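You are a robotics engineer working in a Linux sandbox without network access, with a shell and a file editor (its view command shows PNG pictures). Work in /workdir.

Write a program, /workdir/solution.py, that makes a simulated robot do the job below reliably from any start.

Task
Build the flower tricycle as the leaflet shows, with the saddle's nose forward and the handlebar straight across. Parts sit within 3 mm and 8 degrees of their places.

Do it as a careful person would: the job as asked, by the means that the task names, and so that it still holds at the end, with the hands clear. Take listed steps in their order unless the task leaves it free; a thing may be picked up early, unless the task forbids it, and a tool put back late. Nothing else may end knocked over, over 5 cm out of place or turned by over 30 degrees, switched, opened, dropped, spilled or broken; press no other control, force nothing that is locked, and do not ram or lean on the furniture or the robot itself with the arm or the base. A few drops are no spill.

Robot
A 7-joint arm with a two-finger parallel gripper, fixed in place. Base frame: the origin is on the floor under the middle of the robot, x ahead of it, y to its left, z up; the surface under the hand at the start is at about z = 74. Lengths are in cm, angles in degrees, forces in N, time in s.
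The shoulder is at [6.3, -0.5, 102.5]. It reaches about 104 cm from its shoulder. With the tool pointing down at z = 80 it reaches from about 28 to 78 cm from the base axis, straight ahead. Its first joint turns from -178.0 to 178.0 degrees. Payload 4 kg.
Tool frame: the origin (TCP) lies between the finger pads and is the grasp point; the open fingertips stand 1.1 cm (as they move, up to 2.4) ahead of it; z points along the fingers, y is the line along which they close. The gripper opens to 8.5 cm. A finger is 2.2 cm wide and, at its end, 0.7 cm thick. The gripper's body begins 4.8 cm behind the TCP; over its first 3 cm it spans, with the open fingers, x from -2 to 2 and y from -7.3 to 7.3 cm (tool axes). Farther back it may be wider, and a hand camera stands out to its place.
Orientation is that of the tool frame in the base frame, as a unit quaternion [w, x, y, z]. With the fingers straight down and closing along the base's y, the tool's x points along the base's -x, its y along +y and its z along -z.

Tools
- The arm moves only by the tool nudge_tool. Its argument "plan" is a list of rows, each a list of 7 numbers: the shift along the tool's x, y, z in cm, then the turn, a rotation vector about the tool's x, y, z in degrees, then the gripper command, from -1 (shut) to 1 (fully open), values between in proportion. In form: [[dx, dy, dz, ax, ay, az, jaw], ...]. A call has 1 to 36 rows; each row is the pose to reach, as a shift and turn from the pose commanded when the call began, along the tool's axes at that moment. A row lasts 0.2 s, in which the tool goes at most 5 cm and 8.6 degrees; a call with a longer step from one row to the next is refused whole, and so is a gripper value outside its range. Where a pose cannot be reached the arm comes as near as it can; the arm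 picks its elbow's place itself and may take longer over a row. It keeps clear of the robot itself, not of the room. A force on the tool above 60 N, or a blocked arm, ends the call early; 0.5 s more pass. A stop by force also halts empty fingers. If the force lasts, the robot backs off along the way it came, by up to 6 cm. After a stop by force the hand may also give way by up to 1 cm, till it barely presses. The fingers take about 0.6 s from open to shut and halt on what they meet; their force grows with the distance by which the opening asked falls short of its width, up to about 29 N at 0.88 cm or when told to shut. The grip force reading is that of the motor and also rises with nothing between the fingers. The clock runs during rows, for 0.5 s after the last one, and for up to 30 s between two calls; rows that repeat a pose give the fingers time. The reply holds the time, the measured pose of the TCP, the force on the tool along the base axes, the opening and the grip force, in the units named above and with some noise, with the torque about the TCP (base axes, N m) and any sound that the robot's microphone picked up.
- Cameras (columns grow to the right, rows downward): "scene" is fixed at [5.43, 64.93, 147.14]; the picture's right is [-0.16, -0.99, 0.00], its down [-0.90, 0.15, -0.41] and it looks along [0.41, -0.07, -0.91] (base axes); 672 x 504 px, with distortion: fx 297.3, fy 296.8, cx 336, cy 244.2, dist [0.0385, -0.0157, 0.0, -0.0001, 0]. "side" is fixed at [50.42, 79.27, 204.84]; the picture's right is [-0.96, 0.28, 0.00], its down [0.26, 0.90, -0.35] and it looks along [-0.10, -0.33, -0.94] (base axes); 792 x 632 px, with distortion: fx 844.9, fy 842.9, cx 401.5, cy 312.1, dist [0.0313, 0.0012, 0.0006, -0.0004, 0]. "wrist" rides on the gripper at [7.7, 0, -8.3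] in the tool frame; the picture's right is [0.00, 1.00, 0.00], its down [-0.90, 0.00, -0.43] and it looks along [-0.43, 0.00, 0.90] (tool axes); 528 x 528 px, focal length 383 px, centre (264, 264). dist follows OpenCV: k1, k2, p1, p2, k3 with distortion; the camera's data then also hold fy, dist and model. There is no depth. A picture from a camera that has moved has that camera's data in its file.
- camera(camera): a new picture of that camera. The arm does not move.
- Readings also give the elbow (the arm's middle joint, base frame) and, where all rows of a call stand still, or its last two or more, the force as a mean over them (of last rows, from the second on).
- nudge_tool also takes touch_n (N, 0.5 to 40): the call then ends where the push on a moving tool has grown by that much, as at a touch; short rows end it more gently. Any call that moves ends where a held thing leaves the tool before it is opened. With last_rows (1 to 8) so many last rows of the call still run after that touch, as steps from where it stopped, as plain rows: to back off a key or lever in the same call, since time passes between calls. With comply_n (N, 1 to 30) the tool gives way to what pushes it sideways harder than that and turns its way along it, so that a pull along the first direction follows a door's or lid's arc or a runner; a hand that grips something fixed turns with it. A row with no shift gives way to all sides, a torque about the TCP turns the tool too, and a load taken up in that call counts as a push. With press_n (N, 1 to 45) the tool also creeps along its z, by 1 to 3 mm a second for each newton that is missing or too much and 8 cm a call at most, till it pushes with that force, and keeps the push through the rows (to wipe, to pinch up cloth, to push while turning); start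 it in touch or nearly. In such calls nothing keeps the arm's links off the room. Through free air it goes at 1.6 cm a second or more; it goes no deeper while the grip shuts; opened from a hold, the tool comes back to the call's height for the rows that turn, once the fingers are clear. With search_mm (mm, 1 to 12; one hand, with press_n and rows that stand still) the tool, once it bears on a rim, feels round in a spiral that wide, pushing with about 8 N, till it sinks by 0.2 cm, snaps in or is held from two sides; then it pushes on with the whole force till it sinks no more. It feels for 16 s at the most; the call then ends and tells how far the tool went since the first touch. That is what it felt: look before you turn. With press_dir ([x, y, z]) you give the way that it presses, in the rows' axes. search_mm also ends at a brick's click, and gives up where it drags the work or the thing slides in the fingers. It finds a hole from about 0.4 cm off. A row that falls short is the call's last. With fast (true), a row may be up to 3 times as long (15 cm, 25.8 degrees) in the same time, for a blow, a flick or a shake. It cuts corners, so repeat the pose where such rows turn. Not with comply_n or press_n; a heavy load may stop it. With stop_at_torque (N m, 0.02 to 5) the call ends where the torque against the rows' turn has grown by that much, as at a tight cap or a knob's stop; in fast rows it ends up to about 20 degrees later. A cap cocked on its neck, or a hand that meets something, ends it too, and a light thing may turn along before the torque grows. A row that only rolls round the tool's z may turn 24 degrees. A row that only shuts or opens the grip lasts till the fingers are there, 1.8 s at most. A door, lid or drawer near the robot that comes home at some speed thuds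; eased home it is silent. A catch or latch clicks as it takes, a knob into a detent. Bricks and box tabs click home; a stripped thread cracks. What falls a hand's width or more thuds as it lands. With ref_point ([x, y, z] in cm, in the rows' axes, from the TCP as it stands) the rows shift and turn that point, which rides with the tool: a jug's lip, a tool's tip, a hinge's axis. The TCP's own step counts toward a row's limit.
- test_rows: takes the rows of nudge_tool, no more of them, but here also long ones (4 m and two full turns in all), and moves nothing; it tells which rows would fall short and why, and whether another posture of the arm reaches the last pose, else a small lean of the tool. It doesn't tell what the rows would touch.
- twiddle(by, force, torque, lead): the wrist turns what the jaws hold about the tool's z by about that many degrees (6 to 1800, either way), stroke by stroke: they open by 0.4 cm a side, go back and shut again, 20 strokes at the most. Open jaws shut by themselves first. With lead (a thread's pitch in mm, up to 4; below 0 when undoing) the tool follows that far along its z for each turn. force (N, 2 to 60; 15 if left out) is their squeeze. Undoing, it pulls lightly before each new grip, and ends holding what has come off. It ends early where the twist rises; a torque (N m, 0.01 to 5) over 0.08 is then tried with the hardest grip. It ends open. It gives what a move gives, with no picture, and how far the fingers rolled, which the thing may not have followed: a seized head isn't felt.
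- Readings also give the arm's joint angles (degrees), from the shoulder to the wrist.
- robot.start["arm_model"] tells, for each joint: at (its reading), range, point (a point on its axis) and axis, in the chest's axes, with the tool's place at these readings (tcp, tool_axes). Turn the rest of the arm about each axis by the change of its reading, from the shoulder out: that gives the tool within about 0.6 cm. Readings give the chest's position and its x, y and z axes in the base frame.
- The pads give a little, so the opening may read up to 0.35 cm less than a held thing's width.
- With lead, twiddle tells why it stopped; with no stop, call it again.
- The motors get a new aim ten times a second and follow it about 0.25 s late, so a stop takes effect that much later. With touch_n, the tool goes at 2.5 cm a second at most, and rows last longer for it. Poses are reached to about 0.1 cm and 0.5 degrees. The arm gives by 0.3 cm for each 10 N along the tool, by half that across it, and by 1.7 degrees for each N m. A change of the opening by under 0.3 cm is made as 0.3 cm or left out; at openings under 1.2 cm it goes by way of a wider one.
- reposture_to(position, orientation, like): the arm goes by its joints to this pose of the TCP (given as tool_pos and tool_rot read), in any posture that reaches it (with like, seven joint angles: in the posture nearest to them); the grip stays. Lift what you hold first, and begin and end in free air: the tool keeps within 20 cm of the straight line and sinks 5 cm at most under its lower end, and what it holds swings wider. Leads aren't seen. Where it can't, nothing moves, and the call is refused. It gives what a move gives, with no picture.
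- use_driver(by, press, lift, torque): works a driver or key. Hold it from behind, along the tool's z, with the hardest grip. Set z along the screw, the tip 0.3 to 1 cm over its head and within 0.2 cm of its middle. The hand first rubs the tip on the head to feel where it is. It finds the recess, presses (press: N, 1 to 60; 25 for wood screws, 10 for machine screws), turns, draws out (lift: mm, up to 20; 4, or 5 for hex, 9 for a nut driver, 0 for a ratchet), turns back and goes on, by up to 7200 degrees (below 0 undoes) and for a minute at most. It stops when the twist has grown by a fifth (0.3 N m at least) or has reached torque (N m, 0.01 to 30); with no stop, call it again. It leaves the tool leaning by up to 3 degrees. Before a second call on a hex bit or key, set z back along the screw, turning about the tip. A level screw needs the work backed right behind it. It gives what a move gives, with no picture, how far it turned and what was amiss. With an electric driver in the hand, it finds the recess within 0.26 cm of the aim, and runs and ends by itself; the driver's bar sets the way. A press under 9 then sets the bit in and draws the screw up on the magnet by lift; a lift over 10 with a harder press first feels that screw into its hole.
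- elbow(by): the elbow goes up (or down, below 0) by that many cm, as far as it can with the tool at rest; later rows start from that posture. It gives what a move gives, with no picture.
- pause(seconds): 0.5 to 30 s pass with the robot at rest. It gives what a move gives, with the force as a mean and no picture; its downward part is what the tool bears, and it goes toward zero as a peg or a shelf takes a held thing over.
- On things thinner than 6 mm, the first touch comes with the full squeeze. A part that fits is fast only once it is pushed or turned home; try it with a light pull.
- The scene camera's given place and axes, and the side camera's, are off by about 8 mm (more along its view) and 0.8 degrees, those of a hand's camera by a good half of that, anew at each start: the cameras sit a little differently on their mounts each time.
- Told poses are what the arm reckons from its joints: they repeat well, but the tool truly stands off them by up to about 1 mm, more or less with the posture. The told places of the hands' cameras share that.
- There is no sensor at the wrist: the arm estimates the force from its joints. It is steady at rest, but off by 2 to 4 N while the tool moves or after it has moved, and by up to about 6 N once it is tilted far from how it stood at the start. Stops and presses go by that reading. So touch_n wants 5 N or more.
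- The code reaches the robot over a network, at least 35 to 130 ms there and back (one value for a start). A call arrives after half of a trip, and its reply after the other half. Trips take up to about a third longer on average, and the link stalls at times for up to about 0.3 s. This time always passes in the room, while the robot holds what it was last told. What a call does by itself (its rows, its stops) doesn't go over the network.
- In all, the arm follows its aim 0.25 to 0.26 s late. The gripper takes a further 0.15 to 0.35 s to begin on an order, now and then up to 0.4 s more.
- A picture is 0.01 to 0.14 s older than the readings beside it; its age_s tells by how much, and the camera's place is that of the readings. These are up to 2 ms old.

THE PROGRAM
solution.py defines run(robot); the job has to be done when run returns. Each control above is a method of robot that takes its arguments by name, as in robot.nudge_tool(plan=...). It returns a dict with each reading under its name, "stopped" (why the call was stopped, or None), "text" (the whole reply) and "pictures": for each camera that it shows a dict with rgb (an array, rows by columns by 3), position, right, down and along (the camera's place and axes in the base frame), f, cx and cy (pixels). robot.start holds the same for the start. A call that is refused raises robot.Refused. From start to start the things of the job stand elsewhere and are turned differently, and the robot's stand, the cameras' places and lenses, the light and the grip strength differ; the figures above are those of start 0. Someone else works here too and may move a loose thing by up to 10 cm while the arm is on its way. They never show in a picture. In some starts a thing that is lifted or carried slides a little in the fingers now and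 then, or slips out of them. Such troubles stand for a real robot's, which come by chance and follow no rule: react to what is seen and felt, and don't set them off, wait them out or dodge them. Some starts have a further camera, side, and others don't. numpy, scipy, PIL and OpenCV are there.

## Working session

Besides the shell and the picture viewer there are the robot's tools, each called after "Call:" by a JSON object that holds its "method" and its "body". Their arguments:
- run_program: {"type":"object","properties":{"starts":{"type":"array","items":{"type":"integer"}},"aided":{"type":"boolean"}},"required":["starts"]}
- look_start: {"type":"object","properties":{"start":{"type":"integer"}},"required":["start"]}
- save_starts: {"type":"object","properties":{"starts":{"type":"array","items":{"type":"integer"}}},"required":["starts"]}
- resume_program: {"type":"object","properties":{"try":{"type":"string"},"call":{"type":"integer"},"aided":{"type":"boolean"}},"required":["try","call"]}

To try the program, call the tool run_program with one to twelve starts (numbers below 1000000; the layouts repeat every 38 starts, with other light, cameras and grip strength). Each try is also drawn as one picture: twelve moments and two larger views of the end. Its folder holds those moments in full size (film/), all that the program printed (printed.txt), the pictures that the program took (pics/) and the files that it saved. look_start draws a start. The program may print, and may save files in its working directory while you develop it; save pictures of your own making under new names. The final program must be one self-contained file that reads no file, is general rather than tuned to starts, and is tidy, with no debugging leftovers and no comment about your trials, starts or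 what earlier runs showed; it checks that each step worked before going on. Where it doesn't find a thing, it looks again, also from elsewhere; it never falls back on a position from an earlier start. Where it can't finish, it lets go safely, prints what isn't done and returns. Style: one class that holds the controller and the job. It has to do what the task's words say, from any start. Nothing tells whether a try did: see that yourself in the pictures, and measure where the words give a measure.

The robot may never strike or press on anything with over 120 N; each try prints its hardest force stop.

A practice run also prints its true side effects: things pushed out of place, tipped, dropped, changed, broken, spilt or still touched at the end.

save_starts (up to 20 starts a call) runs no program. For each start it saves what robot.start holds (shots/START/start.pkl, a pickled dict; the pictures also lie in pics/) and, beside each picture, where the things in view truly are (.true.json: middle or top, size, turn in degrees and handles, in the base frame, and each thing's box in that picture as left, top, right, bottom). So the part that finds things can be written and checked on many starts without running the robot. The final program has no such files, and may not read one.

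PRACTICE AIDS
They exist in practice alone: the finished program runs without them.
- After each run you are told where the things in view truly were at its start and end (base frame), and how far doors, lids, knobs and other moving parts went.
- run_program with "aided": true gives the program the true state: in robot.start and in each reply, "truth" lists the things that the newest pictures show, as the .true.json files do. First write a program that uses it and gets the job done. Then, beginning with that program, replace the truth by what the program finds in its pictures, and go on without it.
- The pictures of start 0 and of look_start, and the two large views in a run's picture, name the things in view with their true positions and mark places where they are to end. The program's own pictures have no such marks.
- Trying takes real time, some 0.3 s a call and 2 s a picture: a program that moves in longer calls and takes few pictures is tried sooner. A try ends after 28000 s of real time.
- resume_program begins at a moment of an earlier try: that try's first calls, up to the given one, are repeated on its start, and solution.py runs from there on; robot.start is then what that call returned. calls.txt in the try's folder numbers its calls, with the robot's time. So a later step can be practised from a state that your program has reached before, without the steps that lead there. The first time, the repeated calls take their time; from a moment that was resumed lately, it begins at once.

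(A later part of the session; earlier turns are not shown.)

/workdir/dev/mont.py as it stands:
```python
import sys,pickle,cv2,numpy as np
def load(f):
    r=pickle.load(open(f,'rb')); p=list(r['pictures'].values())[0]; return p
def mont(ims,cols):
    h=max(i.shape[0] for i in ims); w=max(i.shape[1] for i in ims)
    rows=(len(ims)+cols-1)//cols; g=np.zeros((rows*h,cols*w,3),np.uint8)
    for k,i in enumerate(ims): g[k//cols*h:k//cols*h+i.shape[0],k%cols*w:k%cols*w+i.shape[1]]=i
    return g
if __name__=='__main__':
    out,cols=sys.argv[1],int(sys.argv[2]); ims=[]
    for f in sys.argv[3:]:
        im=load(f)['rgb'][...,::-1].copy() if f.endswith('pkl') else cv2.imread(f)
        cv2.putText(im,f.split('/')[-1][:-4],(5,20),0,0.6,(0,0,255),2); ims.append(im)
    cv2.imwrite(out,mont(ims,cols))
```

```bash
cd /workdir; sh dev/L 037_start250 95 146 200; sh dev/L 037_start250 260 330 200 | grep -v " nud \| rep "
```

```text
95 nud 2 [39.06,33.68,96.44] F[1.0,4.7,-2.1] w 1.59 20.9 
96 locate frame 2 moved [-0.01,-0.0,-0.0,-0.01,0.02,0.0] err [0.01,-0.04,0.06] tilt 0/0
96 grip pin [0.0,-0.0,0.0,0.01,0.12,0.05] err [0.01,-0.03,0.06] tilt 0/1
97 nud 4 [39.07,33.65,91.45] F[2.1,2.9,-0.5] w 1.59 21.4 
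98 locate frame 3 moved [0.01,0.0,0.0,0.01,-0.04,0.02] err [0.01,-0.04,0.06] tilt 0/0
98 grip pin [0.0,0.03,-0.0,-0.05,-0.16,-0.89] err [0.04,-0.02,0.04] tilt 1/1
99 nud 2 [39.08,33.66,91.48] F[2.4,3.5,-0.2] w 1.59 21.5 
100 nud 10 {'touch_n': 8} [39.06,33.71,89.01] F[0.9,4.7,2.1] w 1.59 21.1 
101 locate frame 1 moved [0.02,0.01,-0.0,-0.01,0.08,0.02] err [0.03,-0.03,0.06] tilt 0/0
101 grip pin [-0.01,-0.01,-0.02,0.07,-0.36,0.88] err [0.02,0.0,0.0] tilt 1/0
102 nud 3 [39.11,33.65,88.86] F[1.4,5.7,-2.3] w 2.48 0.0 
103 nud 6 [42.59,30.2,89.52] F[1.8,6.3,-2.3] w 2.48 0.1 
104 locate frame 1 moved [0.02,-0.01,0.0,-0.01,0.03,-0.02] err [0.05,-0.04,0.06] tilt 0/0
104 MOUNTED head tube 1 True [0.01,-0.01,-0.04,0.44] err [0.08,-0.03,0.09] tilt 1/0
104 PLAN left linchpin to left linchpin cost 1.0 w 1.58 0 0 cpu 3
105 nud 3 [42.66,30.22,98.01] F[0.3,5.0,-1.5] w 2.48 0.0 
106 rep 0 [35.36,34.52,100.29] F[0.2,1.1,-1.4] w 2.48 0.0 [ 28 32 -5 80 -26 85 66]
107 rep 0 [35.03,38.06,95.5] F[-0.3,-1.1,0.7] w 2.48 0.0 [52 27 0 88 0 65 -6]
108 nud 3 [35.02,38.07,95.5] F[-0.1,-1.2,0.6] w 8.53 0.1 
109 MOUNTED head tube 1 True [-0.07,0.03,-0.17,1.79] err [0.0,0.02,-0.03] tilt 2/0
110 nud 4 [37.51,35.35,95.19] F[-0.9,-0.7,1.8] w 2.72 0.1 
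111 MOUNTED head tube 2 True [-0.07,0.05,-0.1,1.69] err [0.01,0.05,0.03] tilt 2/0
112 nud 11 {'touch_n': 9} [37.68,35.37,90.22] F[-1.0,-0.6,2.5] w 2.72 0.0 
114 nud 3 [37.69,35.38,90.24] F[-0.7,-0.6,2.7] w 1.59 20.2 
115 nud 5 [37.68,35.37,93.29] F[-0.7,-1.7,-0.5] w 1.59 20.6 
115 LOW 17 17 17 16 14 13 13 14 14 14 14 14 cpu 0.0
116 glance
117 nud 16 [28.4,45.48,93.15] F[-1.6,-3.4,1.0] w 1.59 20.8 
118 locate frame 1 moved [-0.13,0.06,-0.01,0.0,0.07,-0.14] err [-0.08,0.02,0.06] tilt 0/0
118 grip pin [-0.01,-0.03,-0.0,1.08,-0.88,-0.07] err [0.01,0.05,0.05] tilt 2/2
119 nud 3 [28.19,45.54,90.97] F[-0.2,-2.7,2.8] w 1.59 20.1 
120 locate frame 2 moved [-0.01,0.01,-0.0,-0.08,0.02,0.01] err [-0.09,0.03,0.05] tilt 0/0
120 grip pin [-0.0,0.0,0.0,0.07,-0.09,-0.01] err [-0.03,0.05,0.07] tilt 1/1
121 nud 4 [28.19,45.55,85.98] F[-0.6,-3.0,0.8] w 1.59 20.1 
122 locate frame 3 moved [-0.0,0.0,-0.0,-0.08,0.01,-0.02] err [-0.09,0.03,0.05] tilt 0/0
122 grip pin [0.0,-0.0,-0.0,-0.02,0.39,-0.01] err [-0.04,0.08,-0.0] tilt 0/1
123 nud 2 [28.2,45.57,86.0] F[-0.7,-3.0,0.5] w 1.59 20.5 
124 nud 9 {'touch_n': 8} [28.24,45.67,83.92] F[-1.2,-1.4,5.9] w 1.59 20.3 
125 locate frame 1 moved [-0.02,-0.02,0.0,0.0,-0.15,-0.07] err [-0.1,0.01,0.06] tilt 0/0
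125 grip pin [-0.0,0.04,-0.01,-1.27,1.13,0.14] err [-0.02,0.05,0.03] tilt 2/0
126 nud 3 [28.24,45.66,83.92] F[-0.3,-0.6,0.9] w 2.48 0.1 
127 nud 6 [28.1,45.54,88.7] F[-0.2,-1.1,1.4] w 2.48 0.0 
128 locate frame 1 moved [0.03,0.01,-0.02,0.1,0.11,0.16] err [-0.08,0.03,0.04] tilt 0/0
128 MOUNTED left linchpin 1 True [0.08,0.02,-0.04,4.24] err [-0.03,0.08,-0.0] tilt 4/6
128 PLAN right linchpin to table cost 10.0 w 1.58 -8 -8 cpu 6
129 nud 2 [28.14,45.55,95.44] F[0.4,0.2,-0.7] w 2.48 0.0 
130 rep 0 [55.25,45.12,95.57] F[-0.1,-1.3,0.0] w 2.48 0.1 [ 41 50 1 46 -5 78 -144]
131 nud 3 [55.25,45.12,95.6] F[-0.5,-1.4,0.0] w 8.53 0.1 
132 locate pin 1 moved [0.09,0.09,-0.0,0.03,-0.01,-0.15] err [-0.04,-0.0,0.05] tilt 90/90
133 nud 7 [59.16,44.02,81.83] F[-0.4,-0.2,1.2] w 2.72 0.0 
134 locate pin 2 moved [-0.0,-0.03,-0.01,-0.06,0.01,0.38] err [-0.05,-0.04,0.04] tilt 90/90
135 nud 12 {'touch_n': 9} [59.27,44.6,76.81] F[-0.3,-1.7,2.5] w 2.72 0.0 
137 nud 3 [59.28,44.6,76.84] F[-0.3,-1.8,2.7] w 1.59 20.9 
138 nud 5 [59.3,44.66,79.85] F[-0.7,-0.8,0.8] w 1.59 20.9 
138 LOW 4 4 4 4 4 4 4 4 4 6 6 6 5 4 4 4 4 6 6 cpu 0.0
139 glance
140 nud 8 [51.61,47.13,80.35] F[1.1,-1.1,2.5] w 1.59 20.8 
141 nud 8 [44.01,49.48,81.95] F[0.2,-1.9,0.3] w 1.59 21.5 
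142 glance
143 nud 9 [36.37,51.91,82.47] F[-1.1,-0.7,0.7] w 1.59 21.4 
144 grip pin [0.01,-0.02,0.01,0.07,0.65,-0.37] err [-0.01,0.02,0.1] tilt 91/90
145 nud 4 [36.38,51.91,77.58] F[0.0,-1.6,0.5] w 1.59 21.9 
146 nud 5 {'touch_n': 7} [36.39,51.89,76.87] F[0.8,-0.3,-0.1] w 1.59 21.3 
266 EXAMINED pin [26.52,52.41,74.85] err [-0.02,0.04,0.05] tilt 90/90 settled True cpu 1
266 PLAN right linchpin to head tube cost 17.0 w 1.58 15 90 cpu 6
268 locate pin 1 moved [-0.04,-0.01,0.01,0.02,0.04,1.09] err [-0.06,0.03,0.05] tilt 90/90
270 locate pin 2 moved [0.02,-0.01,-0.0,0.02,0.04,-1.26] err [-0.04,0.02,0.05] tilt 90/90
274 LOW 8 10 12 12 12 13 14 14 14 14 14 14 14 14 14 14 15 16 16 17 18 19 cpu 0.0
275 glance
278 glance
280 ELBOW 4.1 [ 44. 6. 121.] -> [ 41. 11. 124.]
280 elb 0 {'by': 4.1} [35.92,38.05,92.51] F[0.4,2.6,-3.9] w 1.44 22.3 
282 locate frame 1 moved [0.12,-0.1,0.02,0.14,-0.16,0.18] err [0.04,-0.07,0.06] tilt 0/0
282 grip pin [-0.01,0.01,0.0,0.0,0.43,-1.26] err [0.06,-0.05,0.06] tilt 1/0
284 locate frame 2 moved [0.0,0.02,0.0,-0.01,-0.01,-0.16] err [0.05,-0.05,0.06] tilt 0/0
284 grip pin [-0.0,-0.02,0.01,-0.03,0.6,1.05] err [0.03,-0.04,-0.02] tilt 1/1
286 locate frame 3 moved [0.01,0.01,0.0,0.04,-0.03,0.06] err [0.05,-0.04,0.06] tilt 0/0
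286 grip pin [-0.0,0.02,-0.0,0.03,-0.58,-0.91] err [0.09,0.05,-0.02] tilt 1/1
289 locate frame 1 moved [-0.02,0.01,0.0,-0.01,0.02,-0.0] err [0.03,-0.04,0.06] tilt 0/0
289 grip pin [0.01,-0.01,-0.01,-0.06,-0.46,1.45] err [0.0,-0.05,0.02] tilt 1/1
292 locate frame 1 moved [0.03,-0.02,-0.0,-0.09,0.04,-0.11] err [0.06,-0.05,0.06] tilt 0/0
292 MOUNTED head tube 1 True [-0.01,-0.02,0.01,0.49] err [0.06,-0.06,0.14] tilt 0/6
292 PLAN right linchpin to right linchpin cost 1.3 w 1.58 8 7 cpu 5
297 MOUNTED head tube 1 True [-0.03,0.01,-0.51,1.14] err [0.04,-0.02,-0.37] tilt 1/6
299 MOUNTED head tube 2 True [-0.11,0.01,-0.25,3.03] err [-0.04,0.01,-0.11] tilt 3/6
304 LOW 17 17 17 15 14 12 13 14 14 14 14 14 cpu 0.0
305 glance
307 locate frame 1 moved [-0.14,0.08,-0.0,-0.14,0.07,-0.01] err [-0.08,0.03,0.06] tilt 0/0
307 grip pin [0.0,-0.04,-0.0,1.19,-0.16,0.19] err [-0.0,-0.1,-0.19] tilt 1/3
309 locate frame 2 moved [0.01,-0.0,-0.0,-0.02,-0.0,-0.0] err [-0.07,0.03,0.05] tilt 0/0
309 grip pin [-0.01,-0.03,-0.01,0.78,-0.8,-0.05] err [-0.05,-0.1,-0.18] tilt 1/2
311 locate frame 3 moved [0.01,0.01,-0.0,0.02,-0.01,-0.02] err [-0.06,0.03,0.05] tilt 0/0
311 grip pin [0.2,0.01,-0.3,0.33,-1.59,-0.02] err [-0.02,0.09,0.14] tilt 2/1
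314 locate frame 1 moved [0.03,0.02,0.0,0.09,-0.07,-0.1] err [-0.03,0.06,0.05] tilt 0/0
314 grip pin [-0.01,-0.0,-0.01,0.01,-0.48,0.01] err [-0.05,0.09,0.12] tilt 0/1
317 locate frame 1 moved [-0.02,-0.0,-0.01,-0.07,0.06,0.04] err [-0.05,0.05,0.04] tilt 0/0
317 MOUNTED right linchpin 1 True [-0.01,-0.02,-0.06,0.74] err [-0.09,0.06,0.0] tilt 1/2
317 PLAN front wheel to front wheel cost 2.4 w 1.46 0 0 cpu 2
321 locate wheel 1 moved [0.02,-0.09,-0.0,-0.07,0.1,0.15] err [-0.06,-0.04,0.05] tilt 90/90
323 locate wheel 2 moved [-0.03,0.01,0.0,0.06,-0.09,-0.12] err [-0.09,-0.04,0.05] tilt 90/90
327 LOW 5 6 6 6 5 5 5 5 5 5 5 5 5 5 5 5 4 4 4 4 5 7 9 9 10 10 11 11 11 11 11 11 11 10 12 14 15 16 16 16 16 16 16 16 16 16 16 16 16 16 15 15 cpu 0.0
328 glance
```

```bash
cd /workdir; export OMP_NUM_THREADS=1 OPENBLAS_NUM_THREADS=1; python3 dev/v.py 037_start250 166 170 172 185; cat dev/v.py; cat dev/lab.py
```

```text
# python3 dev/v.py run n1 n2 ... : overlays
exec(open('/workdir/dev/lab.py').read())
run=sys.argv[1]; ims=[]
for n in sys.argv[2:]:
    b,V,tr=at(run,int(n)); ims.append(scene(b,V[-1],scale=1 if len(sys.argv)>6 else 1.4,name=n,step=5))
cols=2 if len(ims)<=4 else 3
while len(ims)%cols: ims.append(ims[0]*0)
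cv2.imwrite('/tmp/v.png',np.vstack([np.hstack(ims[i:i+cols]) for i in range(0,len(ims),cols)]))
import pickle,sys,glob,os,time
for _f in ['geo','kin','models','palette','vision','plan','job']:
    if os.path.exists(f'/workdir/dev/{_f}.py'): exec(compile(open(f'/workdir/dev/{_f}.py').read(),_f+'.py','exec'))
sys.path.insert(0,'/workdir/dev')
from mont import mont
from scipy.optimize import least_squares
np.set_printoptions(precision=3,suppress=True,linewidth=160)
KIT=make_kit()
SETS=[0,1,10,12,13,14,16,18,19,25,28]
NAMES={'tricycle frame':'frame','coiled paper wheel':'wheel','red linchpin':'pin','orange paper rose':'rose','black saddle':'saddle','gold handlebar':'handlebar','blue-headed axle':'axle','woven flower holder':'holder','axle rest':'rest','wheel stand':'rack','leaflet':'leaflet','pin block':'block'}
def true_pose(t):
    k=NAMES[t['name']]; c=np.array(t['centre']); y=t['yaw']; b=KIT[k]
    if k in('frame','rack','block','holder','leaflet'): return k,pose([c[0],c[1],74],Z*y)
    if k=='rest': return k,pose([c[0],c[1],74],Z*(y-90))
    R=turn(Z*y)@turn(X*t['tilt'])
    if k=='saddle' and t['tilt']: return k,None
    if k=='rose' and t['tilt'] not in (0,180): return k,None
    return k,pose(c-R@b.middle,R)
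def start_of(s): return pickle.load(open(f'/workdir/shots/{s}/start.pkl','rb'))
def told_mount(s):
    st=start_of(s); return pose([7.7,0,-8.3],(inverse(tool_of(st))@camera_pose(st['pictures']['wrist']))[:3,:3])
def load(f): return pickle.load(open(f,'rb'))
def draw(v,items,scale=2,crop=None,step=2.5,name=None,others=()):
    im=v.rgb[...,::-1]; x0=y0=0
    if crop is not None:
        c=pixels_of(v,apply(items[0][1],items[0][0].middle)); x0,y0=[int(np.clip(k-crop/2,0,528-crop)) for k in c]; im=im[y0:y0+crop,x0:x0+crop]
    im=cv2.resize(np.ascontiguousarray(im),None,fx=scale,fy=scale,interpolation=cv2.INTER_CUBIC)
    for body,T in items:
        e,o,P,_=outline_of(body,apply(inverse(T),v.camera[:3,3]),step/v.focal); P=apply(T,P)
        P=P[(P-v.camera[:3,3])@v.camera[:3,2]>1]
        if len(P): P=P[unblocked(v,P,others,0.06)]
        for u in (pixels_of(v,P)-[x0,y0]+0.5)*scale-0.5:
            if abs(u).max()<4000: cv2.circle(im,(int(u[0]*16),int(u[1]*16)),10,(255,0,255),-1,cv2.LINE_AA,4)
    if name: cv2.putText(im,name,(5,20),0,0.6,(0,0,255),2)
    return im
def load_set(s,D=np.eye(4),pat='*'):
    fs=sorted(glob.glob(f'/workdir/data/v{s}/{pat}.pkl')); rs=[load(f) for f in fs]
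    al=[load(f) for f in sorted(glob.glob(f'/workdir/data/v{s}/s*.pkl'))]
    tone=np.median(np.concatenate([table_tones(r['pictures']['wrist']['rgb']) for r in al]),0); M=told_mount(s); out=[]
    dl=np.mean([r['pictures']['wrist']['position']-apply(tool_of(r['last']),[7.7,0,-8.3]) for r in al],0)
    for f,r in zip(fs,rs):
        v=view_of(r['pictures']['wrist'],tone); v.told=shifted(v.camera,-dl); v.tool=v.told@inverse(M); v.camera=v.told@D; v.opening=r['last']['width']
        v.blockers=[(finger_shape(v.opening),v.tool)]; v.free=cover(v,v.blockers); v.name=f'{s}:'+f.split('/')[-1][:-4]; v.truth=[true_pose(t) for t in r['truth']]; v.raw=r['truth']; v.tone=tone; out.append(v)
    return out
def states(run):
    out=[]
    with open(f'/workdir/runs/{run}/states.pk','rb') as f:
        while True:
            try: out.append(pickle.load(f))
            except EOFError: break
    rd=[(st['tool'][:3,:3],st['picture']['position']-apply(st['tool'],CAMERA_PLACE)) for st in out]
    for k,st in enumerate(out): st.setdefault('camera_readings',rd[:k+1])
    return out
_B={}
def restore(st,run):
    s=int(run.split('start')[1])%38
    if s not in _B: _B[s]=TricycleBuilder(SimpleNamespace(start=start_of(s)))
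    b=_B[s]
    for k,v in st.items():
        if k not in('n','things','held','slots','truth','picture','png'): setattr(b,k,v)
    b.things=[SimpleNamespace(body=b.kit[t['kind']],**{'doubtful':False,'found_in':None,'surprises':0,**t}) for t in st['things']]
    b.held=None if st['held'] is None else b.things[st['held']]
    for sl,i in zip(b.slots,st['slots']): sl.part,sl.checked=None if i is None else b.things[i],True
    return b
def shot(st): return {**st['picture'],'rgb':cv2.imdecode(st['png'],1)},st['width']
def at(run,n,back=1):
    S=[s for s in states(run) if s['n']<=n][-back:]; V=[restore(s,run).view_from(*shot(s)) for s in S]; return restore(S[-1],run),V,S[-1]['truth']
def scene(b,v,**k):
    return draw(v,[(t.body,v.tool@t.grip if t is b.held else t.pose) for t in b.things if not t.lost],**k)
def scene(b,v,**k):
    w=SimpleNamespace(**{**vars(v),'blockers':v.blockers[:1]})
    return draw(w,[(t.body,v.tool@t.grip if t is b.held else t.pose) for t in b.things if not t.lost],**k)
```

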